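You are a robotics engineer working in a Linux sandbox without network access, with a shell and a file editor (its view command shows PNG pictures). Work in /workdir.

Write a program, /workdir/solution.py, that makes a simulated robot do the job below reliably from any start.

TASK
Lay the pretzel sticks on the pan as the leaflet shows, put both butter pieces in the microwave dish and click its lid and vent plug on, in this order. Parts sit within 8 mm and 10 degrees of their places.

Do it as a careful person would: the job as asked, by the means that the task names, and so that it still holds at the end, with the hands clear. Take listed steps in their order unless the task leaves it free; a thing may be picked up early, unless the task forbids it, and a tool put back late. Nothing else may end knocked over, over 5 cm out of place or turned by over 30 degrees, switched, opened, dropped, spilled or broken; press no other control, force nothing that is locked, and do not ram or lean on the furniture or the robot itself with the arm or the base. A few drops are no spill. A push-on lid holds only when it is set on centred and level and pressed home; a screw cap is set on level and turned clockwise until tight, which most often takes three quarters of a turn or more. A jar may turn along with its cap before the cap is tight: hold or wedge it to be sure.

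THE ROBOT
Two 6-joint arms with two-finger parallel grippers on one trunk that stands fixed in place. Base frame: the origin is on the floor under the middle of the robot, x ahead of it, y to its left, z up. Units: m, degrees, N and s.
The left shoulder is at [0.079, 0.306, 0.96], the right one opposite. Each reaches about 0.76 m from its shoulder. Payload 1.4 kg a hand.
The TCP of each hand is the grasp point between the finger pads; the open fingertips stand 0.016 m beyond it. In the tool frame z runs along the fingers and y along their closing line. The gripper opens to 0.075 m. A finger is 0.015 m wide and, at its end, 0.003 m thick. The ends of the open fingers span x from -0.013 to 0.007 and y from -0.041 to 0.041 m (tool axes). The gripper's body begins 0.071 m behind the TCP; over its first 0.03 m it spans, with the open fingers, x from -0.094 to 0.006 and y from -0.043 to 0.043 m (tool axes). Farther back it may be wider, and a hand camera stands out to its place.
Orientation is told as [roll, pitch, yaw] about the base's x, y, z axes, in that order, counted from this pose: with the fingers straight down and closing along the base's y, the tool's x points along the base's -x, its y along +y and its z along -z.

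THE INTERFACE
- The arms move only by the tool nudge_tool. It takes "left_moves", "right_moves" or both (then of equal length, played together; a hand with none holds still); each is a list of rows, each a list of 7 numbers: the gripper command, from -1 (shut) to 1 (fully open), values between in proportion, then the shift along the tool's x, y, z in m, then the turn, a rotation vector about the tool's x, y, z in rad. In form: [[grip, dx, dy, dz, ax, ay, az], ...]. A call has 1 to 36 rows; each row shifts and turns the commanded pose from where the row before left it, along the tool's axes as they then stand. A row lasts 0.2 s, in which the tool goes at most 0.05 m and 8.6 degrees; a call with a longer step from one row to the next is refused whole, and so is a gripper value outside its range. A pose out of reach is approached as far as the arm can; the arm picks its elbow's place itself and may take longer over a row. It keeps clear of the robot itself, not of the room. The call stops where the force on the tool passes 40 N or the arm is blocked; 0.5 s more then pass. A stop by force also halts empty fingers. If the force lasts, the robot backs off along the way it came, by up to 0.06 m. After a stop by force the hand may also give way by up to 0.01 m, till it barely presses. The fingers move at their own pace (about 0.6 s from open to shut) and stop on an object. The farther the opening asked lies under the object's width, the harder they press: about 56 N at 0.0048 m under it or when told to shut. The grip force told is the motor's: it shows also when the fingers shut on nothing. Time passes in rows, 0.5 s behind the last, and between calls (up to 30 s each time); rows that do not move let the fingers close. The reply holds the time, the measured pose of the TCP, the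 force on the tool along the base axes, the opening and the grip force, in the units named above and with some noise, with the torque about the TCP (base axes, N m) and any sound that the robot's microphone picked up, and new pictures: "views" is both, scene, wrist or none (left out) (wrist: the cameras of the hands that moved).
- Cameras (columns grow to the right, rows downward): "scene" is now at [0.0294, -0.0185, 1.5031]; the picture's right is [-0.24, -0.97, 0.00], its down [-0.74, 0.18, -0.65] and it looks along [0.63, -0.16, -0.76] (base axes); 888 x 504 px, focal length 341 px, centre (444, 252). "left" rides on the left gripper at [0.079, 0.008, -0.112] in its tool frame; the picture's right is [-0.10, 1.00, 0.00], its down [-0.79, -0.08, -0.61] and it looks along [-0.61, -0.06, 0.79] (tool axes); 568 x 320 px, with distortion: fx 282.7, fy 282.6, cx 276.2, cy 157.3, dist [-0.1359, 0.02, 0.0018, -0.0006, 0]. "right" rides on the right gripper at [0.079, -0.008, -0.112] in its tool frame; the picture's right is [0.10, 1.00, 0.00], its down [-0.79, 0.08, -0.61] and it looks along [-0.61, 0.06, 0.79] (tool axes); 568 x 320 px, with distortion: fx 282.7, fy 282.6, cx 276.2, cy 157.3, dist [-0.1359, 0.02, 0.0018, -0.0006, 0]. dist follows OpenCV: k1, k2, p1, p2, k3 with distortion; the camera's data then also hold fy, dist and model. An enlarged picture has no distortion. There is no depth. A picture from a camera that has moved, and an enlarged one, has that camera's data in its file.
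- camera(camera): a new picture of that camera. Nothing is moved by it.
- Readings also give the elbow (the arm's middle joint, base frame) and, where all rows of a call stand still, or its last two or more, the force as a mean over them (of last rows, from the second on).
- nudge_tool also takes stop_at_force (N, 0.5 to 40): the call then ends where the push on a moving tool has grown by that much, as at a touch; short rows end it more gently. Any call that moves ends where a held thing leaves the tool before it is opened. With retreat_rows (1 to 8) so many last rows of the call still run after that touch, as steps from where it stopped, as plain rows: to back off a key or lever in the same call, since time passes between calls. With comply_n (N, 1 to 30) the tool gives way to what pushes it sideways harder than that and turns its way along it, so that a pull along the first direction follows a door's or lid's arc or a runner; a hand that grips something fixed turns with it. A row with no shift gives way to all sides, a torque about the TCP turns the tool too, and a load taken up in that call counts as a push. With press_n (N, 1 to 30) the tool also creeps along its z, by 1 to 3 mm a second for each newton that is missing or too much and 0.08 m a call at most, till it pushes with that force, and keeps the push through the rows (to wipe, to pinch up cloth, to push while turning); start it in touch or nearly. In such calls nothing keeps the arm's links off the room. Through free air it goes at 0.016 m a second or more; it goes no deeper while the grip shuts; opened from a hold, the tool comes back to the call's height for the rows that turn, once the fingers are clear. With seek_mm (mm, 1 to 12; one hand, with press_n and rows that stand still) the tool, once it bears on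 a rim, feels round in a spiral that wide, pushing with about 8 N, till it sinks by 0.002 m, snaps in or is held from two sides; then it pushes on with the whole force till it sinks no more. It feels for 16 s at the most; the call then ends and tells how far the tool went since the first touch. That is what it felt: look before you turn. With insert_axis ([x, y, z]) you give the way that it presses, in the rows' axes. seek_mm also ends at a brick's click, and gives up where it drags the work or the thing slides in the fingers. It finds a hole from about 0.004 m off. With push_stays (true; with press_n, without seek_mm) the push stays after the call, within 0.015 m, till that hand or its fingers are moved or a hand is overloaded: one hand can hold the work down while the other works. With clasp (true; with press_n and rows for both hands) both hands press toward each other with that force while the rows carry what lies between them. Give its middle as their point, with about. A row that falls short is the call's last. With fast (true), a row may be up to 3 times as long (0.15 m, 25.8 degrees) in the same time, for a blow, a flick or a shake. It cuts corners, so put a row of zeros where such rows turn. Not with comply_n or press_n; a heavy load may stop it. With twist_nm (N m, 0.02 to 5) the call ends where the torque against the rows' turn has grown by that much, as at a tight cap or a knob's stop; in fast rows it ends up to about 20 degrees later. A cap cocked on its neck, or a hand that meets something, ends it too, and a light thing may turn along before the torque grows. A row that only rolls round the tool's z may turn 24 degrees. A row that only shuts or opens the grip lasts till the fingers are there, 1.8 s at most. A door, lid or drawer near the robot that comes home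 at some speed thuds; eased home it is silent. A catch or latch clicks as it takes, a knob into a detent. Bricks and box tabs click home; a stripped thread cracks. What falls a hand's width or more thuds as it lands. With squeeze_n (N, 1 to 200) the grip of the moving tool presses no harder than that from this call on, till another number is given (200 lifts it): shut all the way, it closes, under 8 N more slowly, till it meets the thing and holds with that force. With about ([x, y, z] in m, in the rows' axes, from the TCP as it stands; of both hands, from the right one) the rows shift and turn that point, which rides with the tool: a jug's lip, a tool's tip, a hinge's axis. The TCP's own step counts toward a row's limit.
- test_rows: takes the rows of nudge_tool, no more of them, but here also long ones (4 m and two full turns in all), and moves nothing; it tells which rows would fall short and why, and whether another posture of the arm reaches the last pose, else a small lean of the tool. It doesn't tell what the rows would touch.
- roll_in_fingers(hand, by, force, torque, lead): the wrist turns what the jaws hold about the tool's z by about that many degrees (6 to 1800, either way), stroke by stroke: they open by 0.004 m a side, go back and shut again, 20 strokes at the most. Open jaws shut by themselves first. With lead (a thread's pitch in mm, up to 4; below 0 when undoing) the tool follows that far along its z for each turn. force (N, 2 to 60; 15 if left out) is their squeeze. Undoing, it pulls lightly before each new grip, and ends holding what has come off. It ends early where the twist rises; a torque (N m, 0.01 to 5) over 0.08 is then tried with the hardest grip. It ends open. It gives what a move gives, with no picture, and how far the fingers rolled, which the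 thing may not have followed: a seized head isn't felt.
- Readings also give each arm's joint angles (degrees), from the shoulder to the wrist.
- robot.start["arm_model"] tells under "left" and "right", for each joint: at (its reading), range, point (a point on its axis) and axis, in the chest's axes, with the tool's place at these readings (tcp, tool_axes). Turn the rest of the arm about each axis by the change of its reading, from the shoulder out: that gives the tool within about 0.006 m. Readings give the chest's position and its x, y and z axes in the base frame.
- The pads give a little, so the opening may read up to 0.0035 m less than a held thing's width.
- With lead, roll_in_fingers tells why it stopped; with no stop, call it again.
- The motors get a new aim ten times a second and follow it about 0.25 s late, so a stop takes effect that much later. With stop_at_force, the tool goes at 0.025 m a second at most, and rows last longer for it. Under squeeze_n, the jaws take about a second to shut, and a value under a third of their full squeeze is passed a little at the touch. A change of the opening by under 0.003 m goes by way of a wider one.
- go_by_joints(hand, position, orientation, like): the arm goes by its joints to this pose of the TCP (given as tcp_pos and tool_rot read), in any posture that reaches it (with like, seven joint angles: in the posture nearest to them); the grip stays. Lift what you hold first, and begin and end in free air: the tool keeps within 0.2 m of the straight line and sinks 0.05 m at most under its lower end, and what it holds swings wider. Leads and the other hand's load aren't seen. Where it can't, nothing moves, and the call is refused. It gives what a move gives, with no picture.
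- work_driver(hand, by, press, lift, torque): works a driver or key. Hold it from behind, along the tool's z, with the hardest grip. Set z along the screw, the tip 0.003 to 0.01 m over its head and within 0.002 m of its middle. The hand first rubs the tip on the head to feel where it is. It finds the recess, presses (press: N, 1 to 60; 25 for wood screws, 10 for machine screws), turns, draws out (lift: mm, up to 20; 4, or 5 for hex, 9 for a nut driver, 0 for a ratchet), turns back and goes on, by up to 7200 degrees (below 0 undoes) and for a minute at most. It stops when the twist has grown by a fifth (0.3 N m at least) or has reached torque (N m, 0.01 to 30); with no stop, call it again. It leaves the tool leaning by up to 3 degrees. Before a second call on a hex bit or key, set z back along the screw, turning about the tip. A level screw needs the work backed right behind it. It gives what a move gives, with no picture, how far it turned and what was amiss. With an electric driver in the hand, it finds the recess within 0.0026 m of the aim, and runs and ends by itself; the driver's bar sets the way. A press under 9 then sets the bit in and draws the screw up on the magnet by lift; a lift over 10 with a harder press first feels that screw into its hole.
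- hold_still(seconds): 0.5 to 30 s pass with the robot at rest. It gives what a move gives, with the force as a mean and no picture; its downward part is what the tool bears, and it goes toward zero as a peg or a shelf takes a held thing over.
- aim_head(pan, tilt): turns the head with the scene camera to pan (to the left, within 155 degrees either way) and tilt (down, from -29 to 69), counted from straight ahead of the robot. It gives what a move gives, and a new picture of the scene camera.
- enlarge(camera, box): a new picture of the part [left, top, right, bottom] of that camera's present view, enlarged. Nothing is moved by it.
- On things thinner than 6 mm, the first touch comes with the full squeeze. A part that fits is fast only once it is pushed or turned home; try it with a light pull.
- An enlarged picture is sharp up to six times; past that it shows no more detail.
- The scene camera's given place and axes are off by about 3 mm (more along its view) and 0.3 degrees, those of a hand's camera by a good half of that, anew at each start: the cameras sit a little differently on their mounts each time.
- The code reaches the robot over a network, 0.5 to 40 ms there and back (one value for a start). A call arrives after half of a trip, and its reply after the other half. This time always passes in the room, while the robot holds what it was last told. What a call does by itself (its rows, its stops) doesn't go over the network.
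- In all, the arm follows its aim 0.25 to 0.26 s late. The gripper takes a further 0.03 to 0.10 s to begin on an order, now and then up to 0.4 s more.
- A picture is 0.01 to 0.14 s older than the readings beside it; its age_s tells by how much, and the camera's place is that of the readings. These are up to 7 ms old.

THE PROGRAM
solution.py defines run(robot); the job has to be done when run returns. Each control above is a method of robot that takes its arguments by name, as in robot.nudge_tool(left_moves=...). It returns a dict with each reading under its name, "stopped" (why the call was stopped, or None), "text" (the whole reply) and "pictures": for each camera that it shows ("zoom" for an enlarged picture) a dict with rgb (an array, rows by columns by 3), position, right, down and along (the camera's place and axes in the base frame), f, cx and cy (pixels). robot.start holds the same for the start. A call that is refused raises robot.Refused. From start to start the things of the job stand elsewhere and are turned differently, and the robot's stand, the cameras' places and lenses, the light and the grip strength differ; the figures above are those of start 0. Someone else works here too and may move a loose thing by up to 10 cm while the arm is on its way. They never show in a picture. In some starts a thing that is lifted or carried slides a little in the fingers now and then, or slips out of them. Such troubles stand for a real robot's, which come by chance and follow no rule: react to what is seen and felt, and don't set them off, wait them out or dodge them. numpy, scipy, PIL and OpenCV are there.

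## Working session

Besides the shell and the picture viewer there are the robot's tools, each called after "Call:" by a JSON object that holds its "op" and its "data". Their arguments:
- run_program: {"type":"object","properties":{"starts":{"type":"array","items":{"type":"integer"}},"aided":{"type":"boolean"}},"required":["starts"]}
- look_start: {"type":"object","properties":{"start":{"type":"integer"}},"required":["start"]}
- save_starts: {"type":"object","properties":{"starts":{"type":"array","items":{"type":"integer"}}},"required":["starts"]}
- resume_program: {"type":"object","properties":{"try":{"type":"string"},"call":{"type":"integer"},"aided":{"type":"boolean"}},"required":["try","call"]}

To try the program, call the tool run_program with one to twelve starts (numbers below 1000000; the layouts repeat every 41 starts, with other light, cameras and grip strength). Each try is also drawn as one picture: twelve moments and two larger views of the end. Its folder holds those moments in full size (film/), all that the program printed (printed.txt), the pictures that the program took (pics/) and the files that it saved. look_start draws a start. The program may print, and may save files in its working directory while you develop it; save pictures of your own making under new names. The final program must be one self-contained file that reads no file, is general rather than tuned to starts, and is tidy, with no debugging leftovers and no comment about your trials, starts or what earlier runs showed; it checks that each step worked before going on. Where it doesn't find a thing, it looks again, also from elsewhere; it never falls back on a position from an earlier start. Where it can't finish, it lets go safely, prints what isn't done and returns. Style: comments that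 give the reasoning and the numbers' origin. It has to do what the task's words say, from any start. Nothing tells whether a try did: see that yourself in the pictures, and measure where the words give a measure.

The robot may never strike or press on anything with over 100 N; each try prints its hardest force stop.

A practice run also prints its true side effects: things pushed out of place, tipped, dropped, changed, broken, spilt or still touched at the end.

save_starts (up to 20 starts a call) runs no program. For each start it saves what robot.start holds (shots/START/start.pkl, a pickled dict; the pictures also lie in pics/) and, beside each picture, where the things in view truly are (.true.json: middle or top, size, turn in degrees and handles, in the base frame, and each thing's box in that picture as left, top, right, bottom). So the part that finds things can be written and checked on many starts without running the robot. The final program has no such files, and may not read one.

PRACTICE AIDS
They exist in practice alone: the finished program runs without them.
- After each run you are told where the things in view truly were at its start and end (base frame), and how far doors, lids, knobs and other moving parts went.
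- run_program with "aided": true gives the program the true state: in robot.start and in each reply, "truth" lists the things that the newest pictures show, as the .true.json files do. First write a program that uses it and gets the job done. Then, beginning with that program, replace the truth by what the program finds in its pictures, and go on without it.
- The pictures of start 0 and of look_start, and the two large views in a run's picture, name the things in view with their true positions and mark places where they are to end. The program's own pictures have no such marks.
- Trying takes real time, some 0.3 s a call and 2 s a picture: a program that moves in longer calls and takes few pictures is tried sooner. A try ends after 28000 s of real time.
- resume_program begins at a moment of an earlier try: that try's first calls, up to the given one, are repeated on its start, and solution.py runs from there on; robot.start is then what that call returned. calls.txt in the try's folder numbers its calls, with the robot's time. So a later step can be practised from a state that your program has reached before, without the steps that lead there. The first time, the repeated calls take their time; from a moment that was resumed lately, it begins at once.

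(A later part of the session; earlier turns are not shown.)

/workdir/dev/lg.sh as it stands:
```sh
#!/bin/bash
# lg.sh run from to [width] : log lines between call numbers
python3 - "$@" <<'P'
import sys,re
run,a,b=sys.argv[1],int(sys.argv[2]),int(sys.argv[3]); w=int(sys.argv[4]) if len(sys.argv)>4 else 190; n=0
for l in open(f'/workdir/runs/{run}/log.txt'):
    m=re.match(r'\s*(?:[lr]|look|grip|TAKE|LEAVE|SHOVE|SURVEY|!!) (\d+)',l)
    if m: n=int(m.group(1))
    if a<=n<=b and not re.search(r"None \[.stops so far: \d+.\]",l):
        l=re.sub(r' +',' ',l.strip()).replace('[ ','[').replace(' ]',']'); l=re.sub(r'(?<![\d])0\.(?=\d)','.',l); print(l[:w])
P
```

```bash
cd /workdir && for s in 78 137; do echo "=== $s"; grep -E "^(TAKE|LEAVE|SHOVE|SETBACK|SOUND|END)" runs/034_start$s/log.txt | cut -c1-170; tail -3 runs/034_start$s/log.txt | cut -c1-300; done
```

```text
=== 78
TAKE 36 salted stick (0.422 0.197 0.751 y176 t0) right cost 14.5 grasp (-0.006 0.000 0.008 p40 y0 r0) to pan (-0.123 0.000 0.015 y90 t0) t=404
LEAVE 49 salted stick pan (-0.123 0.000 0.015 y90 t0) pivot 4
TAKE 64 salted stick (0.499 0.426 0.750 y11 t0) left cost 9.2 grasp (-0.006 0.000 0.009 p35 y0 r0) to pan (-0.041 0.000 0.015 y90 t0) t=621
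LEAVE 77 salted stick pan (-0.041 0.000 0.015 y90 t0) pivot -1
TAKE 94 salted stick (0.434 0.292 0.751 y175 t0) left cost 8.2 grasp (-0.005 0.000 0.010 p20 y0 r0) to pan (0.041 0.000 0.015 y90 t0) t=804
LEAVE 105 salted stick pan (0.041 0.000 0.015 y90 t0) pivot 1
TAKE 124 salted stick (0.323 0.362 0.737 y80 t0) left cost 17.6 grasp (-0.020 0.000 0.010 p25 y0 r0) to pan (0.123 0.000 0.015 y90 t0) t=1037
SOUND salted stick (-0.013 0.000 0.020 y180 t155) -> (-0.009 -0.000 0.024 y-180 t135)
LEAVE 135 salted stick pan (0.123 0.000 0.015 y90 t0) pivot -15
SOUND salted stick (-0.010 -0.000 0.024 y-179 t134) -> (-0.010 -0.000 0.022 y-178 t145)
SETBACK the salted stick doesn't go home
LEAVE 185 salted stick pan (0.123 0.000 0.015 y90 t0) pivot -10
TAKE 200 salted stick (0.490 0.055 0.741 y2 t0) left cost 22.3 grasp (-0.004 0.000 0.010 p10 y0 r0) to pan (0.123 0.000 0.015 y90 t0) t=1566
TAKE 221 rye stick (0.425 0.339 0.751 y177 t0) left cost 12.8 grasp (-0.006 0.000 0.009 p35 y0 r0) to pan (-0.082 0.000 0.015 y90 t0) t=1774
LEAVE 232 rye stick pan (-0.082 0.000 0.015 y90 t0) pivot 0
SETBACK the left arm stopped in row 7 (left hand): the held thing left the tool; the commanded pose is now the measured one
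TAKE 239 rye stick (0.426 0.244 0.751 y175 t0) left cost 14.6 grasp (-0.006 0.000 0.008 p40 y0 r0) to pan (-0.082 0.000 0.015 y90 t0) t=1966
LEAVE 250 rye stick pan (-0.082 0.000 0.015 y90 t0) pivot 1
TAKE 272 rye stick (0.426 0.340 0.750 y-2 t0) left cost 8.4 grasp (-0.005 0.000 0.010 p25 y0 r0) to pan (0.000 0.000 0.015 y90 t0) t=2165
LEAVE 283 rye stick pan (0.000 0.000 0.015 y90 t0) pivot 0
TAKE 302 rye stick (0.309 0.139 0.736 y88 t0) right cost 14.9 grasp (-0.035 0.000 0.010 p15 y0 r0) to pan (0.082 0.000 0.015 y90 t0) t=2312
SOUND rye stick (-0.033 0.000 0.016 y180 t165) -> (-0.030 -0.000 0.022 y180 t151)
LEAVE 315 rye stick pan (0.082 0.000 0.015 y90 t0) pivot -30
TAKE 334 whole butter stick (0.340 -0.394 0.747 y91 t0) right cost 0.8 grasp (-0.005 0.000 0.015 p15 y0 r0) to dish (-0.036 0.000 0.020 y0 t0) t=2435
SETBACK the right arm stopped in row 4 (right hand): the held thing left the tool; the commanded pose is now the measured one
TAKE 350 whole butter stick (0.343 -0.395 0.747 y90 t0) right cost 0.8 grasp (-0.005 0.000 0.015 p15 y0 r0) to dish (-0.036 0.000 0.020 y0 t0) t=2497
LEAVE 361 whole butter stick dish (-0.036 0.000 0.020 y0 t0) pivot -0
TAKE 380 half butter stick (0.322 -0.256 0.747 y132 t2) right cost 0.9 grasp (-0.005 0.000 0.015 p20 y0 r0) to dish (0.066 0.000 0.020 y0 t0) t=2595
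LEAVE 392 half butter stick dish (0.066 0.000 0.020 y0 t0) pivot -0
TAKE 412 lid (0.545 -0.358 0.735 y90 t1) right cost 0.3 grasp (-0.000 -0.005 0.019 p20 y90 r0) to dish (0.000 0.000 0.049 y0 t0) t=2702
LEAVE 423 lid dish (0.000 0.000 0.049 y0 t0) pivot 0
SETBACK the right arm stopped in row 10 (right hand): the held thing left the tool; the commanded pose is now the measured one
TAKE 430 lid (0.519 -0.356 0.737 y92 t3) right cost 1.8 grasp (-0.000 -0.006 0.018 p35 y90 r0) to dish (0.000 0.000 0.049 y0 t0) t=2766
LEAVE 440 lid dish (0.000 0.000 0.049 y0 t0) pivot 0
TAKE 455 lid (0.443 -0.364 0.776 y-86 t1) right cost 2.0 grasp (-0.000 -0.003 0.019 p5 y90 r0) to dish (0.000 0.000 0.049 y0 t0) t=2840
TAKE 475 vent plug (0.312 -0.024 0.741 y0 t0) right cost 0.1 grasp (-0.004 0.000 0.015 p15 y0 r0) to closed dish (0.000 0.000 0.023 y0 t0) t=2891
LEAVE 487 vent plug closed dish (0.000 0.000 0.023 y0 t0) pivot -0
END calls 513 t=3002 cpu 497

TRUTH sa[-126 1 7 y0 t0] ry[84 -2 7 y0 t0] sa[44 1 7 y0 t0] ry[1 -3 7 y0 t0] sa[124 -2 7 y0 t0] ry[-83 1 7 y0 t0] sa[-40 0 7 y0 t0] wh[-36 1 -3 y0 t0] ha[66 1 -3 y0 t0] mi[0 -0 30 y0 t0] ve[-346 -104 -12 y0 t0]
END calls 513 t=3002 cpu 497
=== 137
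TAKE 36 salted stick (0.479 0.350 0.751 y0 t0) left cost 10.0 grasp (-0.006 0.000 0.008 p40 y0 r0) to pan (-0.123 0.000 0.015 y90 t0) t=273
LEAVE 47 salted stick pan (-0.123 0.000 0.015 y90 t0) pivot 0
TAKE 64 salted stick (0.456 0.251 0.750 y1 t0) left cost 7.8 grasp (-0.005 0.000 0.010 p20 y0 r0) to pan (-0.041 0.000 0.015 y90 t0) t=468
LEAVE 75 salted stick pan (-0.041 0.000 0.015 y90 t0) pivot 2
TAKE 93 salted stick (0.463 0.489 0.751 y-1 t0) left cost 7.8 grasp (-0.005 0.000 0.010 p15 y0 r0) to pan (0.041 0.000 0.015 y90 t0) t=634
LEAVE 104 salted stick pan (0.041 0.000 0.015 y90 t0) pivot -0
TAKE 118 salted stick (0.465 0.440 0.750 y-1 t0) left cost 7.9 grasp (-0.004 0.000 0.010 p10 y0 r0) to pan (0.123 0.000 0.015 y90 t0) t=769
LEAVE 129 salted stick pan (0.123 0.000 0.015 y90 t0) pivot -0
TAKE 145 rye stick (0.329 0.031 0.737 y91 t0) right cost 7.8 grasp (-0.004 0.000 0.010 p10 y0 r0) to pan (-0.082 0.000 0.015 y90 t0) t=964
LEAVE 156 rye stick pan (-0.082 0.000 0.015 y90 t0) pivot 0
TAKE 169 rye stick (0.337 0.388 0.736 y101 t0) left cost 8.3 grasp (-0.005 0.000 0.010 p15 y0 r0) to pan (0.000 0.000 0.015 y90 t0) t=1181
LEAVE 180 rye stick pan (0.000 0.000 0.015 y90 t0) pivot 1
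SHOVE 194 rye stick (0.453 0.155 0.737 y-1 t0) left cost 11.8 (0.534 0.154 0.752 p20 y-1 r0) by [-110.     1.4    0. ]
TAKE 219 rye stick (0.348 0.155 0.737 y-1 t0) left cost 7.7 grasp (-0.005 0.000 0.010 p15 y0 r0) to pan (0.082 0.000 0.015 y90 t0) t=1981
LEAVE 230 rye stick pan (0.082 0.000 0.015 y90 t0) pivot -0
TAKE 244 whole butter stick (0.308 -0.323 0.746 y98 t9) right cost 0.8 grasp (-0.005 0.000 0.015 p15 y0 r0) to dish (-0.036 0.000 0.020 y0 t0) t=2098
LEAVE 256 whole butter stick dish (-0.036 0.000 0.020 y0 t0) pivot 1
SOUND whole butter stick (-0.001 -0.000 0.016 y-180 t165) -> (-0.003 -0.000 0.017 y-180 t178)
SOUND whole butter stick (-0.004 0.000 0.016 y180 t170) -> (-0.007 0.000 0.016 y180 t158)
SETBACK the whole butter stick doesn't go home
LEAVE 304 whole butter stick dish (-0.036 0.000 0.020 y0 t0) pivot -1
TAKE 323 half butter stick (0.664 -0.054 0.741 y36 t0) right cost 9.6 grasp (-0.021 0.000 0.013 p40 y0 r0) to dish (0.066 0.000 0.020 y0 t0) t=2436
LEAVE 333 half butter stick dish (0.066 0.000 0.020 y0 t0) pivot -10
TAKE 352 whole butter stick (0.439 -0.256 0.750 y-89 t5) right cost 3.2 grasp (-0.005 0.000 0.015 p10 y0 r0) to None (0.329 -0.001 0.741 y90 t0) t=2563
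SETBACK the whole butter stick is not where it was expected
TAKE 365 whole butter stick (0.441 -0.259 0.745 y93 t0) right cost 6.7 grasp (-0.005 0.000 0.014 p0 y0 r0) to dish (-0.036 0.000 0.020 y0 t0) t=2621
SOUND whole butter stick (0.441 -0.259 0.745 y93 t0) -> (0.441 -0.256 0.748 y92 t1)
TAKE 372 whole butter stick (0.440 -0.256 0.750 y91 t5) right cost 4.0 grasp (-0.004 0.000 0.014 p5 y0 r0) to None (0.329 -0.001 0.741 y90 t0) t=2671
SETBACK the whole butter stick is not where it was expected
TAKE 385 whole butter stick (0.442 -0.329 0.746 y89 t0) right cost 10.2 grasp (-0.020 0.000 0.015 p15 y0 r0) to dish (-0.036 0.000 0.020 y0 t0) t=2751
SETBACK the whole butter stick is not where it was expected
TAKE 395 whole butter stick (0.441 -0.259 0.746 y92 t0) right cost 7.4 grasp (-0.004 0.000 0.014 p-5 y0 r0) to dish (-0.036 0.000 0.020 y0 t0) t=2817
LEAVE 405 whole butter stick dish (-0.036 0.000 0.020 y0 t0) pivot -1
TAKE 422 whole butter stick (0.439 -0.257 0.750 y-88 t5) right cost 4.4 grasp (-0.005 0.000 0.014 p30 y0 r0) to None (0.329 0.001 0.741 y90 t0) t=2896
SETBACK the whole butter stick is not where it was expected
TAKE 435 whole butter stick (0.441 -0.328 0.746 y89 t0) right cost 10.5 grasp (0.011 0.000 0.014 p5 y0 r0) to dish (-0.036 0.000 0.020 y0 t0) t=2950
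SOUND whole butter stick (0.441 -0.328 0.746 y89 t0) -> (0.419 -0.307 0.790 y92 t2)
SETBACK the whole butter stick is not where it was expected
END calls 447 t=3004 cpu 576

TRUTH sa[-40 -1 7 y0 t0] ry[82 -1 7 y0 t0] sa[-122 0 7 y0 t0] ry[0 0 7 y0 t0] sa[41 0 7 y0 t0] ry[-81 -1 7 y-0 t108] sa[124 -1 7 y0 t0] wh[-33 1 2 y0 t5] ha[68 1 -3 y0 t0] mi[24 104 -11 y-2 t0] ve[-553 -91 -12 y-39 t0]
END calls 447 t=3004 cpu 576
```

```bash
cd /workdir && cat src/60_plan.py
```

```text
# ---------------------------------------------------------------------------------------------
# Planning: which arm, which grip, which way
# ---------------------------------------------------------------------------------------------

class Berth(collections.namedtuple("Berth", "cost turn grasp lift opening")):
    """How the hand meets a part's place: turned by one of the part's symmetries and a lean, at
    `grasp` in the part's frame, raised by `lift`, with the fingers opened to `opening`."""

    def at(self, place):
        return raised(place @ self.turn @ self.grasp, self.lift)


# A part's way to `spot`, a pose on the thing `anchor` (None: in the base frame).
Plan = collections.namedtuple("Plan", "cost part arm grasp anchor spot")
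# A push with both fingertips, which start at `grasp` in the part's frame and go by `shift`.
Shove = collections.namedtuple("Shove", "cost part arm grasp opening shift")
HOVER = 0.026   # the deepest grip, 18 mm on the butter, and a margin
RISKY = 18      # above this cost, as for a far reach with a grip off the middle, other ways are weighed


# The robot's platform and the posts under its arms, as far as test_rows keeps a hand from them.
BODY = [Box.between((-0.2, -0.5, 0), (0.174, 0.5, 0.86))] + [
    Box.between((0, y - 0.065, 0), (0.135, y + 0.065, 1.03)) for y in (-0.3, 0.3)]


def finger_outline(levels):
    """(z, x of the slanted edge, thickness) of a finger at these z."""
    return np.c_[levels, *(np.interp(levels, FINGER[::-1, 0], FINGER[::-1, k]) for k in (1, 2))]


@functools.lru_cache(maxsize=None)
def hand_balls(gap_mm, side):
    """Balls (x, y, z, radius) that cover the gripper and its camera, in the tool frame."""
    half = gap_mm * MM / 2
    levels = np.array([16, 13, 10, 6, 2, -3, -8, -13, -18, -24, -30, -38, -46, -54]) * MM
    balls = [(x, s * (half + y), z, 0) for z, slant, thickness in finger_outline(levels) for s in (-1, 1)
             for y in ((thickness, 0) if z > 0 else (thickness,)) for x in np.linspace(slant, FINGER_BACK + MM, 4)]
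    body = Box.between((-0.088, -0.045, -0.068), (0.003, 0.045, -0.13))
    balls += [(*point, 0.01) for point in body.grid(0.031)]
    return np.array(balls + [(x, 0.008 * side, -0.115, 0.017) for x in (0.03, 0.055, 0.079)])


def part_balls(part):
    """Balls that cover a part, in its own frame."""
    return np.array([(*point, solid.radius) for solid in part.solids for point in solid.grid(0.012)])


def moved_balls(pose, balls):
    return np.c_[apply(pose, balls[:, :3]), balls[:, 3]]


def pad_reach(pitch, depth):
    """For a pitched hand: how far the TCP is over the lowest corner, and how far ahead of it the
    points of a pad are that lie within `depth` of that corner's height."""
    pad = [(x, 0, z) for z, slant, _ in finger_outline(np.arange(16, -20, -1) * MM) for x in np.arange(FINGER_BACK, slant, -MM)]
    ahead, _, heights = apply(tool_pose((0, 0, 0), pitch), pad).T
    return -heights.min(), ahead[heights < heights.min() + depth]


def pitch_cost(pitch):
    return ((pitch - 15 * DEG) / (20 * DEG)) ** 2       # at 15 degrees the hand's weight takes up the wrist's play


@functools.lru_cache(maxsize=None)
def grasps(kind):
    """The ways to grip a kind of part, best first: (cost, tool pose in its frame)."""
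    (low, high), options = kind.grip_zone, []
    for pitch, offset, aspect in itertools.product(kind.pitches, kind.offsets, kind.aspects):
        rise, ahead = pad_reach(pitch, high - low)
        grasp = frame(rotation=turn(aspect)) @ tool_pose((offset - ahead.mean(), 0, low + rise), pitch)
        # Gripped off its middle, a part may swing.  Held askew, the lid hides the dish's ends from the camera.
        swing = np.interp(abs(offset), (0, 0.005, 0.015, 0.03, 0.045), (0, 3, 4, 7, 12))
        options.append((pitch_cost(pitch) + swing + 5 * abs(math.cos(aspect[2])) * (kind is Lid), grasp))
    return sorted(options, key=lambda option: option[0])


def backed(pose, distance):
    """The pose from which the fingers come down along their own plane."""
    way = unit(UP - pose[2, 1] * pose[:3, 1])
    return frame(pose[:3, 3] + distance * way, pose[:3, :3])


def cheapest(options):
    return min((option for option in options if option), key=lambda option: option[0], default=None)


class Planner:
    """Plans for one part among all other things as they now lie.  Costs are rough measures of risk.

    With `steady`, the hand is already down among the things and must not swing round any more.
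    """

    def __init__(self, world, part=None, steady=False):
        self.world, self.part, self.steady, self.known = world, part, steady, {}
        boxes = world.fixed + [box for thing in world.things if thing is not part for box in thing.boxes()]
        self.poses, self.halves, self.radii = (np.float32([getattr(box, field) for box in boxes])
                                               for field in ("pose", "half", "radius"))

    def gaps(self, balls):
        """The least distance of each obstacle from these balls."""
        balls = np.float32(balls)
        beyond = np.abs((balls[:, :3] - self.poses[:, None, :3, 3]) @ self.poses[:, :3, :3]) - self.halves[:, None]
        x, y, z = np.moveaxis(beyond, -1, 0)
        distance = np.sqrt(np.maximum(x, 0) ** 2 + np.maximum(y, 0) ** 2 + np.maximum(z, 0) ** 2)
        return (distance + np.minimum(np.maximum(np.maximum(x, y), z), 0) - balls[:, 3]).min(1) - self.radii

    def hand_gaps(self, arm, pose, gap, load=None):
        """The same for an arm at this pose, and for what it holds; None if it can't get there."""
        joints = arm.solve(pose)
        if joints is None:
            return None
        balls, widest = (hand_balls(round(opening / MM), arm.side) for opening in (gap, FULL_GAP))
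        (_, _, elbow, upper, lower, _), axes, reading = arm.chain(joints, arm.seat)
        if reading[0, 3] < 0.35 and any(np.any(box.distance(apply(reading, widest[:, :3])) < widest[:, 3]) for box in BODY):
            return None
        if load:
            balls = np.vstack([balls, moved_balls(load.pose, part_balls(load))])
        # The fifth joint's motor stands out in front of the wrist; it is what would meet the shelf.
        wrist = np.c_[[lower + 0.07 * arm.side * axes[4], lower, upper, 0.7 * upper + 0.3 * elbow], (0.041, 0.05, 0.05, 0.06)]
        return self.gaps(np.vstack([moved_balls(pose, balls), moved_balls(pose @ inv(reading), wrist)]))

    def clearance(self, arm, pose):
        """The least distance of the arm and its load from anything; minus infinity if it can't get there."""
        gaps = self.hand_gaps(arm, pose, max(arm.gap, arm.opening), arm.held)
        return -math.inf if gaps is None else float(gaps.min())

    def hover(self, arm, goal):
        """How far over a grip the hand pauses: so that the fingertips clear every part's top, if the shelf allows."""
        gaps = self.hand_gaps(arm, backed(goal, HOVER), FULL_GAP)
        return HOVER if gaps is None or gaps[SHELF] > 0.008 else HOVER / 2

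    def strain(self, arm, pose):
        """The cost of working at this pose: near the end of the arm's reach, or where it went wrong before."""
        spare = arm.spare_reach(pose)
        spare = spare and min(spare, arm.spare_reach(raised(pose, 0.04)))
        if spare < 0.0008:
            return math.inf
        return 4 * math.exp(-spare / 0.008) + sum(4 * math.exp(-norm(twist_to(pose, mishap) / spread(15, 12)) ** 2)
                                                  for mishap in self.world.mishaps)

    def turns(self, arm, place, grasp):
        """The symmetries and leans in which the arm reaches the part at that place: (cost, turn)."""
        options, leans = [], self.part.leans
        lean_cost = {lean: 0.8 * (number - len(leans) // 2) ** 2 for number, lean in enumerate(leans)}
        for spin, lean in itertools.product(np.arange(0, 2 * math.pi - 0.01, self.part.period), leans):
            turned = frame(rotation=turn((0, 0, spin)) @ turn((lean, 0, 0)))
            pose = place @ turned @ grasp
            swing = norm(twist_to(pose, arm.pose)[3:]) if self.steady else 0
            # With one finger higher than the other, a lying plug is rolled over instead of gripped.
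            skew = (pose[2, 1] / (8 * DEG)) ** 2 * isinstance(self.part, Plug)
            if pose[2, 2] < -0.4 and swing < 25 * DEG:
                options.append((lean_cost[lean] + skew + swing / (5 * DEG) + self.strain(arm, pose), turned))
        return sorted(options, key=lambda option: option[0])

    def berth(self, arm, place, grasp, taking):
        """The best way to take the part from that place or to let go of it there, or None."""
        key = (arm, place.tobytes(), grasp.tobytes(), taking)
            # A wide opening forgives a wrong estimate; a lift makes the grip shallower or the fall deeper.
            rooms = ((0.018, 0), (0.012, 0.5), (0.007, 1.8)) if taking else ((0.005, 0),)
            lifts = np.arange(0, 0.78 * np.ptp(self.part.grip_zone) if taking else 0.011, 0.0015)
            self.known[key], limit = None, math.inf
            for (cost, turned), lift, (room, price) in itertools.product(self.turns(arm, place, grasp), lifts, rooms):
                cost += price + ((lift / 0.0022) ** 2 if taking else lift / 0.001)
                if cost >= limit:
                    continue
                berth = Berth(cost, turned, grasp, lift, self.part.width + room)
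                pose = berth.at(place)
                gaps = self.hand_gaps(arm, pose, berth.opening)
                # Shut on the part, the fingers must be clear too, or they would straddle a ridge of the pan.
                if gaps is not None and gaps.min() > 0 and self.hand_gaps(arm, pose, self.part.width).min() > 0:
                    cost += (5 if taking else 1) * np.exp(-gaps / 0.002).sum()
                    above = self.hand_gaps(arm, backed(pose, self.hover(arm, pose)), berth.opening) if cost < limit else None
                    cost += math.inf if above is None else 10 * math.exp(-above.min() / 0.004)
                    if cost < limit:
                        self.known[key], limit = berth._replace(cost=cost), cost

    def landing(self, place):
        """The best berth for the held part.  The ground may pivot it between the pads, at the risk of harming it."""
        part, best = self.part, None
        for angle in sorted(part.swings, key=abs) if part.lightly_held else [0]:
            grasp = inv(part.swung(angle))
            cost = pitch_cost(tool_angles(grasp)[0]) + math.sqrt(abs(angle) / DEG) + 3 * (0 < part.flop < abs(angle))
            berth = (not best or cost < best.cost) and self.berth(part.holder, place, grasp, False)
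            best = cheapest([best, berth and berth._replace(cost=berth.cost + cost)])
        return best

    def direct(self, arms, start, anchor, spot, limit=math.inf):
        """The best plan that takes the part from `start` to the spot in one grip, or None."""
        goal, best = spot if anchor is None else anchor.place @ spot, None
        for (cost, grasp), arm in itertools.product(grasps(type(self.part)), arms):
            for place, taking in ((start, True), (goal, False)):
                berth = self.berth(arm, place, grasp, taking) if cost < limit else None
                cost += berth.cost if berth else math.inf
            if cost < limit:
                best, limit = Plan(cost, self.part, arm, grasp, anchor, spot), cost
        return best

    def ease(self, arms, place, taking, limit=math.inf):
        """The least cost of taking the part from that place or leaving it there, or `limit` if that is less."""
        for (cost, grasp), arm in itertools.product(grasps(type(self.part)), arms):
            berth = cost < limit and self.berth(arm, place, grasp, taking)
            limit = min(limit, cost + berth.cost) if berth else limit
        return limit

    def free_spots(self, near):
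        """Poses on the table or the dough board with room round the part, those nearest `near` first."""
        kind, balls, spots = type(self.part), part_balls(self.part), []
        boards = [box for board in self.world.all(DoughBoard) for box in board.boxes()]
        table = self.world.fixed[TOP]
        for x, y, yaw in itertools.product(np.arange(0.035, 0.3, 0.015), np.arange(-0.95, -0.05, 0.025), np.arange(4) * 45 * DEG):
            spot = flat(*(self.world.corner + (x, y)), TABLE, yaw)
            ends = apply(spot, [(-kind.face[0], 0, 0), (kind.face[0], 0, 0)])
            ground = ground_under(ends, boards)
            if np.ptp(ground) == 0 and np.all(table.distance(ends + (-0.01, 0.01, 0)) < MM):
                spot = raised(spot, ground[0] - TABLE + kind.foot)
                around = self.gaps(moved_balls(spot, balls))[self.poses[:, 2, 3] + self.halves[:, 2] + self.radii > ground[0] + MM]
                if around.min() > 0.012:
                    spots.append((near(spot[:3, 3]) - min(around.min(), 0.03), spot))
        spots = [spot for _, spot in sorted(spots, key=lambda entry: entry[0])]
        if kind is Plug and tilt_of(self.part.place) > 45 * DEG:    # on the table, the hand can't pitch enough to stand it up
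            return [raised(spot, -0.004) @ frame(rotation=turn((0, tilt * DEG, 0))) for spot in spots for tilt in (-100, 100)]
        return spots

    def relay(self, arms, anchor, spot):
        """The first leg of a way in two grips, by a free spot where the other arm or grip takes over."""
        givers = [arm for arm in arms if self.ease([arm], self.part.place, True) < math.inf]
        takers = [arm for arm in arms if self.ease([arm], anchor.place @ spot, False) < math.inf]
        if not givers or not takers:
            return None

        def stretch(point):
            return max(0.42, *(min(norm(point[:2] - arm.seat[:2, 3]) for arm in some) for some in (givers, takers))
                       ) + 0.05 * norm(point - self.part.centre)

        best, tried = None, []
        for stop in self.free_spots(stretch):
            if any(norm(twist_to(stop, other)) < 0.04 for other in tried):
                continue
            tried.append(stop)
            limit = best.cost if best else math.inf
            first = self.direct(givers, self.part.place, None, stop, limit)
            second = first and self.direct(takers, stop, anchor, spot, limit - first.cost)
            if second:
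                best = first._replace(cost=first.cost + second.cost)
            if len(tried) >= (10 if best else 40):
                break
        return best

    def aside(self, arms, away_from):
        """A plan that only puts the part on a free spot, near by but not near that point; or None."""
        part = self.part
        for stop in self.free_spots(lambda point: norm(point - part.centre) - 2 * min(norm(point - away_from), 0.25)):
            if not part.holder:
                plan = self.direct(arms, part.place, None, stop, RISKY)
            else:
                berth = self.landing(stop)
                plan = berth and berth.cost < RISKY and Plan(berth.cost, part, part.holder, berth.grasp, None, stop)
            if plan:
                return plan
        return None

    def pushes(self, arms, heading, distance):
        """The ways to push the part by that distance along its x (heading 0, 2) or y (1, 3)."""
        part, (ahead, across) = self.part, np.roll(self.part.face[:2], heading)
        level = flat(*part.centre, yaw_of(part.place) + heading * math.pi / 2)
        shift, opening = distance * level[:3, 0], 0.7 * across
        for arm, pitch, way in itertools.product(arms, np.arange(-20, 41, 10) * DEG, (1, -1)):
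            for lift in np.arange(0.004, 2 * part.foot - 0.005, 0.003):
                rise, reach = pad_reach(pitch, 2 * part.foot - lift)
                start = level @ tool_pose((-ahead - 0.005 - (way * reach).max(), 0, rise + lift - part.foot), pitch, math.pi * (way < 0))
                poses = [frame(share * shift) @ start for share in np.linspace(0, 1, 2 + int(distance / 0.02))]
                cost = pitch_cost(pitch) + (lift / 0.007) ** 2 + self.strain(arm, start) + self.strain(arm, poses[-1])
                if cost == math.inf:
                    break
                gaps = [self.hand_gaps(arm, pose, opening) for pose in poses]
                if all(gap is not None for gap in gaps) and np.min(gaps) > 0.0005:
                    cost += 5 * np.exp(-np.min(gaps, 0) / 0.002).sum()
                    yield Shove(cost, part, arm, inv(part.place) @ start, opening, shift * (1 + 0.005 / distance))

    def shove(self, arms):
        """A push that makes a hemmed-in part so much easier to take that it is worth while, or None."""
        part, table = self.part, self.world.fixed[TOP]
        supports = supports_among([thing for thing in self.world.things if thing is not part], self.world)
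        balls = part_balls(part)
        touching = np.minimum(self.gaps(moved_balls(part.place, balls)), 0)
        best, limit = None, self.ease(arms, part.place, True)
        for heading in range(4):
            for distance in np.arange(0.015, 0.13, 0.015):
                x, y, _ = apply(flat(*part.centre, yaw_of(part.place) + heading * math.pi / 2), (distance, 0, 0))
                result = frame((x, y, part.centre[2]), part.place[:3, :3])
                if table.distance((x - 0.03, y + 0.04, TABLE)) > MM or np.any(self.gaps(moved_balls(result, balls)) < touching - 0.003):
                    break
                if not isinstance(part, Plug):
                    result = resting(type(part), x, y, yaw_of(result), supports)
                cost = 3 + 20 * distance
                worth = min(limit - cost - 1, 0.7 * RISKY)
                ease = self.ease(arms, result, True, worth)
                push, cost = ease < worth and cheapest(self.pushes(arms, heading, distance)), cost + ease
                if push and cost + push.cost < limit:
                    limit = cost + push.cost
                    best = push._replace(cost=limit)
        return best

    def viewpoint(self, arm, goal, least=0.0):
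        """A pose clear of everything, over the goal and drawn back so that the camera sees all of the part."""
        back, least = unit(goal[:3, 0] * (1, 1, 0)), max(0.045, least)
        inward = unit((arm.seat[:3, 3] - goal[:3, 3]) * (1, 1, 0))
        distances = (0, 0.015) if isinstance(arm.held, (Stick, Butter, Plug)) else (0.04, 0.02, 0)
        shifts = [distance * back for distance in distances] + [0.04 * inward]
        low = self.hover(arm, goal)
        heights = least + np.array([0, 0.015, 0.03, low - 0.045])       # the last is for under the shelf
        poses, hover = [frame(height * UP + shift) @ goal for height in heights for shift in shifts], raised(goal, low)
        pose = max(poses, key=lambda pose: min(self.clearance(arm, pose), self.clearance(arm, between(pose, hover, 0.5)) + 0.006, 0.014))
        if self.clearance(arm, pose) < 0:
            raise Setback(f"the {arm.name} arm can't get over its goal")
        return pose

    def way(self, arm, goal):
        """A way to the goal, no higher than the obstacles ask: the corner poses up, across and down.

        Up and down, it may draw in towards the shoulder, for reach or to get out from under the shelf.
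        Across, it goes straight, or bends to keep within a range of distances from the shoulder.
        """
        def within(pose, near, far):
            offset = (pose[:3, 3] - arm.seat[:3, 3]) * (1, 1, 0)
            return frame(unit(offset) * np.clip(norm(offset), near, far) - offset) @ pose

        def climb(pose):
            rise, distance = max(0, TABLE + height - pose[2, 3]), norm(pose[:2, 3] - arm.seat[:2, 3])
            distance -= duck * (rise > 0)
            return [pose, within(pose, 0, distance), within(raised(pose, rise), 0, distance - slant * rise)]

        best, limit = None, math.inf
        # A part is carried so high that it would clear the sticks on the board even if it swung.
        floor = 0.04 + arm.held.foot + arm.held.hang if arm.held else 0
        for height, (near, far), (duck, slant) in itertools.product(np.unique(np.maximum((0, 0.075, 0.1, 0.14, 0.2), floor)),
                                                                    ((0, 1), (0.28, 1), (0.28, 0.52), (0.28, 0.42)),
                                                                    ((0, 0), (0, 0.7), (0.035, 0.7), (0.06, 0.7), (0.1, 0.7))):
            up, down = climb(arm.pose), climb(goal)[::-1]
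            across = [up[-1], *(within(between(up[-1], down[0], share), near, far) for share in (0.2, 0.5, 0.8)), down[0]]
            corners = up + across + down
            cost = 3 * slant + 30 * duck + 10 * sum(norm(b[:3, 3] - a[:3, 3]) for a, b in zip(corners, corners[1:]))
            # The faster it goes, the more it strays, by up to 20 mm across with an empty hand.
            for leg, stray in ((up, 0.006), (across, 0.008 if arm.held else 0.013), (down, 0.006)):
                for pose in arm.route(leg, 0.02):
                    if cost < limit:
                        cost += 5 * math.exp(-max(self.clearance(arm, pose), -0.015) / stray)
            if cost < limit:
                best, limit = (up, across, down), cost
        return best
```

```bash
cd /workdir && dev/lg.sh 034_start137 244 322 200
```

```text
SURVEY 244 15
TAKE 244 whole butter stick (.308 -.323 .746 y98 t9) right cost .8 grasp (-.005 .000 .015 p15 y0 r0) to dish (-.036 .000 .020 y0 t0) t=2098
r 245 n26 (.314 -.367 .806 p13 y101 r-9) miss [-1.2 -.8 .5 -0. .3 -.1] F [-1.3 -.8 1.4] gap 74.9
look 246 d [1.7 -1.6 .2 .1 -.1 .1] | Lid 39/.89/2.1, ~Dish 107/.91/2.2, BB 46/.75/4.3, WB 123/.57/2.7
grip 247 (.05,) {} gap 49.7 .0
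r 248 n4 (.303 -.327 .787 p13 y101 r-9) miss [.8 -.4 1.6 .1 -.4 0.] F [1. .3 -1.6] gap 49.7
look 249 d [.1 -.8 .2 -.2 0. -.1] | ~Dish 127/.87/12.2, BB 40/.85/1.0, WB 74/.54/1.2
r 250 n2 (.303 -.327 .784 p13 y101 r-9) miss [.4 -1.1 -.4 .1 -.3 .1] F [-.4 -1.6 -.3] gap 49.7
r 251 n6 (.307 -.326 .761 p13 y101 r-9) miss [-1.4 1. -1.1 -0. .1 0.] F [-.9 -.5 1.5] gap 49.7
r 252 n1 (.307 -.326 .761 p13 y101 r-9) miss [1.7 1.2 .7 .2 -.2 .3] F [-.8 .8 -2.1] gap 49.7
r 253 n1 (.307 -.326 .761 p13 y101 r-9) miss [1.3 .4 .7 -.1 -0. 0.] F [1.2 .2 -.6] gap 49.7
grip 254 (.0, 2) {'squeeze_n': 7.8} gap 30.0 8.1
r 255 n3 (.303 -.327 .787 p13 y100 r-9) miss [1.1 -.8 .7 -0. -.2 -0.] F [.6 -.2 -3.1] gap 30.0
look 256 d [-.4 -.6 -.4 -.1 .1 -.1] | Dish 131/.87/2.1, BB 33/.93/1.8, WB 47/.48/.4 | held [2.8 -.1 6.3 .1 .4 -.1]
LEAVE 256 whole butter stick dish (-.036 .000 .020 y0 t0) pivot 1
r 257 n18 (.440 -.262 .805 p15 y92 r0) miss [.6 -1. 1.3 0. -.1 -.1] F [-.7 -.5 .2] gap 30.0
look 258 d [.2 -.2 .6 -0. .1 -.1] | Pan 30/.91/.9, Lid 58/.89/.7, Dish 44/.95/1.3, ~BB 60/.55/8.0, HB 63/.52/.1, WB 48/.56/.2 | held [-.1 -0. -0. 0. 0. 0.]
berth c.8 lean 0 lift .0 swing -0
r 259 n4 (.439 -.250 .806 p15 y92 r0) miss [-.2 .9 -.4 -0. 0. .1] F [3.1 .6 -1.7] gap 30.0
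r 260 n4 (.439 -.250 .776 p15 y92 r0) miss [3.7 1.1 10.5 .2 -.8 .1] F [-.1 0. 7.5] gap 30.0
SOUND whole butter stick (-.001 -.000 .016 y-180 t165) -> (-.003 -.000 .017 y-180 t178)
look 261 d [.2 -.6 .2 -0. 0. -.1] | Pan 25/.87/1.3, Lid 55/.88/1.1, Dish 43/.81/.8, BB 42/.74/2.4, HB 57/.50/.4, WB 45/.74/1.3 | held [-2.7 -.1 1.2 -.2 -17.2 -0.]
berth c4.8 lean 0 lift .0 swing -0
r 262 n21 (.438 -.246 .775 p-2 y92 r0) miss [4.7 -1.8 11.5 -.4 -1.1 -.1] F [-2. -.9 6.9] gap 30.0
r 263 n3 (.438 -.246 .775 p-2 y92 r0) miss [4.3 -2. 11.4 -.9 -1.1 -.1] F [-2.9 -1.9 8.4] gap 30.0
r 264 n3 (.438 -.246 .775 p-2 y92 r0) miss [4.3 -1.9 11.2 -.8 -1.1 -.1] F [-1.6 -1.2 9.7] gap 30.0
r 265 n3 (.438 -.246 .775 p-2 y92 r0) miss [4.3 -2.2 11.1 -1. -1.2 -.1] F [-.6 -.6 9.2] gap 30.0
r 266 n8 (.438 -.246 .760 p-2 y92 r0) miss [4.9 -3.4 18. -1.4 -1.4 -.1] F [-.6 -.8 11.8] gap 30.0 {'push': 0}
r 267 n5 (.438 -.246 .760 p-2 y92 r0) miss [5. -3.9 17.5 -1.6 -1.5 -.2] F [-2.6 -1. 11.8] gap 30.0 {'push': 0}
r 268 n5 (.438 -.246 .760 p-2 y92 r0) miss [5.2 -3.9 16.2 -1.7 -1.6 -.2] F [-2.5 -.4 11.8] gap 30.0 {'push': 0}
r 269 n2 (.438 -.246 .780 p-2 y92 r0) miss [.7 .8 -2.9 .1 -.1 .2] F [1.2 -.1 -3.3] gap 30.0
look 270 d [-.6 .7 -.1 .1 .1 0.] | Lid 59/.91/1.5, Dish 37/.95/.8, xBB 58/.87/6.4, ~WB 45/.70/1.2 | held [-3.7 0. .6 -.1 -25.1 0.]
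berth c3.9 lean 0 lift .0 swing 0
r 271 n10 (.438 -.242 .774 p-10 y92 r0) miss [.5 -.8 .3 .3 -.1 -.2] F [.4 .1 .9] gap 30.0
r 272 n5 (.438 -.242 .759 p-10 y92 r0) miss [.3 -2.4 13.7 -1.7 -.5 .2] F [-1.8 -.3 9.1] gap 30.0 {'push': 0}
r 273 n4 (.438 -.242 .759 p-10 y92 r0) miss [.6 -3.1 13.6 -1.8 -.6 .1] F [-2.7 -.4 9.9] gap 30.0 {'push': 0}
r 274 n4 (.438 -.242 .759 p-10 y92 r0) miss [.7 -3.3 13.5 -1.8 -.6 .1] F [-1.9 0. 9.9] gap 30.0 {'push': 0}
r 275 n2 (.438 -.242 .779 p-10 y92 r0) miss [-2.5 1. -2.8 -0. .6 .2] F [.4 0. -3.2] gap 30.0
SOUND whole butter stick (-.004 .000 .016 y180 t170) -> (-.007 .000 .016 y180 t158)
look 276 d [-.1 .2 -.3 .1 0. -0.] | Lid 60/.92/.5, Dish 37/.96/.9, xBB 55/.88/6.0, WB 26/.72/1.6 | held [-6.3 .3 -.2 0. -39. -.1]
berth c7.3 lean 0 lift .0 swing 10
r 277 n5 (.437 -.245 .785 p-14 y92 r0) miss [-1.6 .2 -5.6 .8 .6 -.1] F [-2.9 -1.7 1.] gap 30.0
r 278 n2 (.437 -.245 .785 p-14 y92 r0) miss [-.4 .8 -1.7 .4 .2 -.2] F [-.1 -.8 -2.9] gap 30.0
r 279 n1 (.437 -.245 .785 p-14 y92 r0) miss [-.6 -.5 .1 -.1 .2 .1] F [2.6 1.3 -2.3] gap 30.0
r 280 n8 (.437 -.245 .760 p-14 y92 r0) miss [.4 -3.6 12.3 -1.7 -.3 -.1] F [-4.1 -2.6 7.1] gap 30.0 {'push': 0}
r 281 n3 (.437 -.245 .760 p-14 y92 r0) miss [.5 -4.8 12.5 -2. -.5 -.1] F [.5 2.2 9.5] gap 30.0 {'push': 0}
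r 282 n4 (.437 -.245 .760 p-14 y92 r0) miss [.7 -5. 12.5 -2. -.5 -0.] F [.2 .1 8.1] gap 30.0 {'push': 0}
r 283 n3 (.437 -.245 .790 p-14 y92 r0) miss [1.5 1.8 1.4 .4 -.6 0.] F [.2 0. -2.2] gap 30.0
look 284 d [.3 .9 .2 .1 .1 .2] | Lid 62/.93/1.8, Dish 39/.97/1.7, BB 58/.88/5.1, WB 26/.73/1.3 | held [-6.4 .3 -.5 .1 -40.9 -.2]
berth c7.8 lean 0 lift .0 swing 10
r 285 n3 (.440 -.244 .785 p-16 y92 r0) miss [-.9 -.4 -2.5 -.1 .2 -.3] F [-3.9 -1.1 -.5] gap 30.0
r 286 n1 (.440 -.244 .785 p-16 y92 r0) miss [-2.7 -1.2 -3.3 -.1 .4 -.2] F [1.8 0. -1.3] gap 30.0
r 287 n2 (.440 -.244 .785 p-16 y92 r0) miss [-1. -.4 -.3 -.1 .3 -.2] F [-.4 -1. -2.3] gap 30.0
r 288 n1 (.440 -.244 .785 p-16 y92 r0) miss [.2 0. -.9 .2 -.2 -0.] F [1.9 .9 -1.5] gap 30.0
r 289 n8 (.440 -.244 .760 p-16 y92 r0) miss [.8 -2.8 12.7 -1.3 -.4 -.2] F [-2.5 -1.1 6.9] gap 30.0 {'push': 0}
r 290 n3 (.440 -.244 .760 p-16 y92 r0) miss [.9 -3.5 12.7 -1.5 -.4 -0.] F [-.1 .7 6.9] gap 30.0 {'push': 0}
r 291 n3 (.440 -.244 .760 p-16 y92 r0) miss [1. -3.7 12.7 -1.6 -.5 -0.] F [-.4 .9 7.5] gap 30.0 {'push': 0}
r 292 n2 (.440 -.244 .790 p-16 y92 r0) miss [-1. -.3 -1.5 -.2 .4 .1] F [.1 -.6 -3.] gap 30.0
look 293 d [.2 -0. .2 0. .1 -0.] | Lid 66/.92/.4, Dish 38/.96/1.1, BB 58/.90/4.5, WB 26/.73/1.4 | held [-6.5 .4 -.8 .1 -42.6 -.2]
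berth c7.1 lean 0 lift .0 swing 10
r 294 n2 (.438 -.246 .784 p-17 y92 r0) miss [-1.9 -.8 -3.7 -0. 0. -.3] F [-.7 -1.1 -.2] gap 30.0
r 295 n1 (.438 -.246 .784 p-17 y92 r0) miss [-.3 .4 -1.4 0. 0. 0.] F [.2 0. -3.3] gap 30.0
r 296 n7 (.438 -.246 .760 p-17 y92 r0) miss [.5 -1.2 13.5 -1. -.3 -.1] F [.8 -.2 6.1] gap 30.0 {'push': 0}
r 297 n4 (.438 -.246 .760 p-17 y92 r0) miss [.5 -2.3 13.1 -1.2 -.2 .1] F [-1.3 -.6 6.2] gap 30.0 {'push': 0}
r 298 n3 (.438 -.246 .760 p-17 y92 r0) miss [.5 -2.3 13. -1.2 -.2 .1] F [-2.7 -1.8 6.8] gap 30.0 {'push': 0}
r 299 n2 (.438 -.246 .789 p-17 y92 r0) miss [.7 1.4 1.9 .5 -.3 .1] F [1.1 .3 -3.6] gap 30.0
SETBACK the whole butter stick doesn't go home
r 301 n4 (.439 -.245 .821 p-17 y92 r0) miss [.2 .7 -.8 0. -.2 -.1] F [.6 .8 -2.6] gap 30.0
r 302 n20 (.329 -.004 .817 p-7 y90 r0) miss [.6 -.1 .1 .1 -.2 .1] F [-.2 -1.4 0.] gap 30.0
SURVEY 304 15 half butter stick (.354 -.032 .741 y78 t0) s.16
LEAVE 304 whole butter stick dish (-.036 .000 .020 y0 t0) pivot -1
r 306 n49 (.437 -.240 .825 p-7 y-88 r0) miss [-2.3 1.4 -1.1 -.4 .5 .4] F [.4 -.6 .5] gap 30.0
look 307 d [-.3 -.1 .1 .1 .1 -.1] | Lid 101/.88/1.4, ~Dish 37/.96/10.5, BB 70/.92/3.7, WB 26/.60/1.2 | held [-6.4 .4 -1.1 .2 -43.7 -.2]
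berth c7.0 lean 0 lift .0 swing 20
r 308 n4 (.437 -.253 .824 p-8 y-89 r0) miss [-.1 1.3 -0. .5 -0. .4] F [-1.2 1.7 -.2] gap 30.0
r 309 n4 (.437 -.253 .796 p-8 y-89 r0) miss [.8 .2 -0. .1 -.1 -.2] F [-.5 -1.1 .7] gap 30.0
look 310 d [-.2 .1 -0. 0. .1 .1] | Lid 99/.87/.9, ~Dish 49/.86/3.6, BB 58/.92/3.1, WB 26/.68/1.3 | held [-6.4 .4 -1.4 .2 -44.6 -.3]
berth c7.0 lean 0 lift .0 swing 20
r 311 n1 (.437 -.254 .793 p-9 y-89 r0) miss [-.8 .8 -.9 .1 .1 .2] F [.7 .5 -.1] gap 30.0
r 312 n1 (.437 -.254 .793 p-9 y-89 r0) miss [-.8 .5 -0. .1 .3 -.1] F [-.1 1.2 -3.8] gap 30.0
r 313 n12 (.437 -.254 .759 p-9 y-89 r0) miss [1.5 1.3 5.6 .5 -.3 -.3] F [-.1 .1 2.9] gap 30.0 {'push': 0}
r 314 n2 (.437 -.254 .759 p-9 y-89 r0) miss [1.5 1.3 4.7 .5 -.4 .1] F [-2.2 .6 3.1] gap 30.0 {'push': 0}
r 315 n2 (.437 -.254 .759 p-9 y-89 r0) miss [1.5 1.4 4. .4 -.4 -.1] F [.7 -.6 1.1] gap 30.0 {'push': 0}
grip 316 (.037,) {} gap 37.0 .1
r 317 n5 (.437 -.253 .799 p-9 y-89 r-0) miss [1.7 .2 0. -0. -.3 .1] F [-.9 .1 -2.2] gap 37.0
look 318 d [0. .1 -.1 .1 .1 -.1] | Lid 97/.87/1.1, Dish 50/.86/.9, BB 56/.92/2.9, WB 67/.90/6.0
left at [.6 -.2 4.9]
confirm True [.6 -.2 4.9]
r 320 n3 (.439 -.253 .819 p-9 y-89 r0) miss [.6 -0. .4 -0. 0. -0.] F [.1 .6 -1.6] gap 37.0
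r 321 n16 (.200 -.500 .980 p10 y-25 r0) miss [.1 .3 -.2 -.3 -.4 .1] F [.9 .3 -1.7] gap 37.0
```

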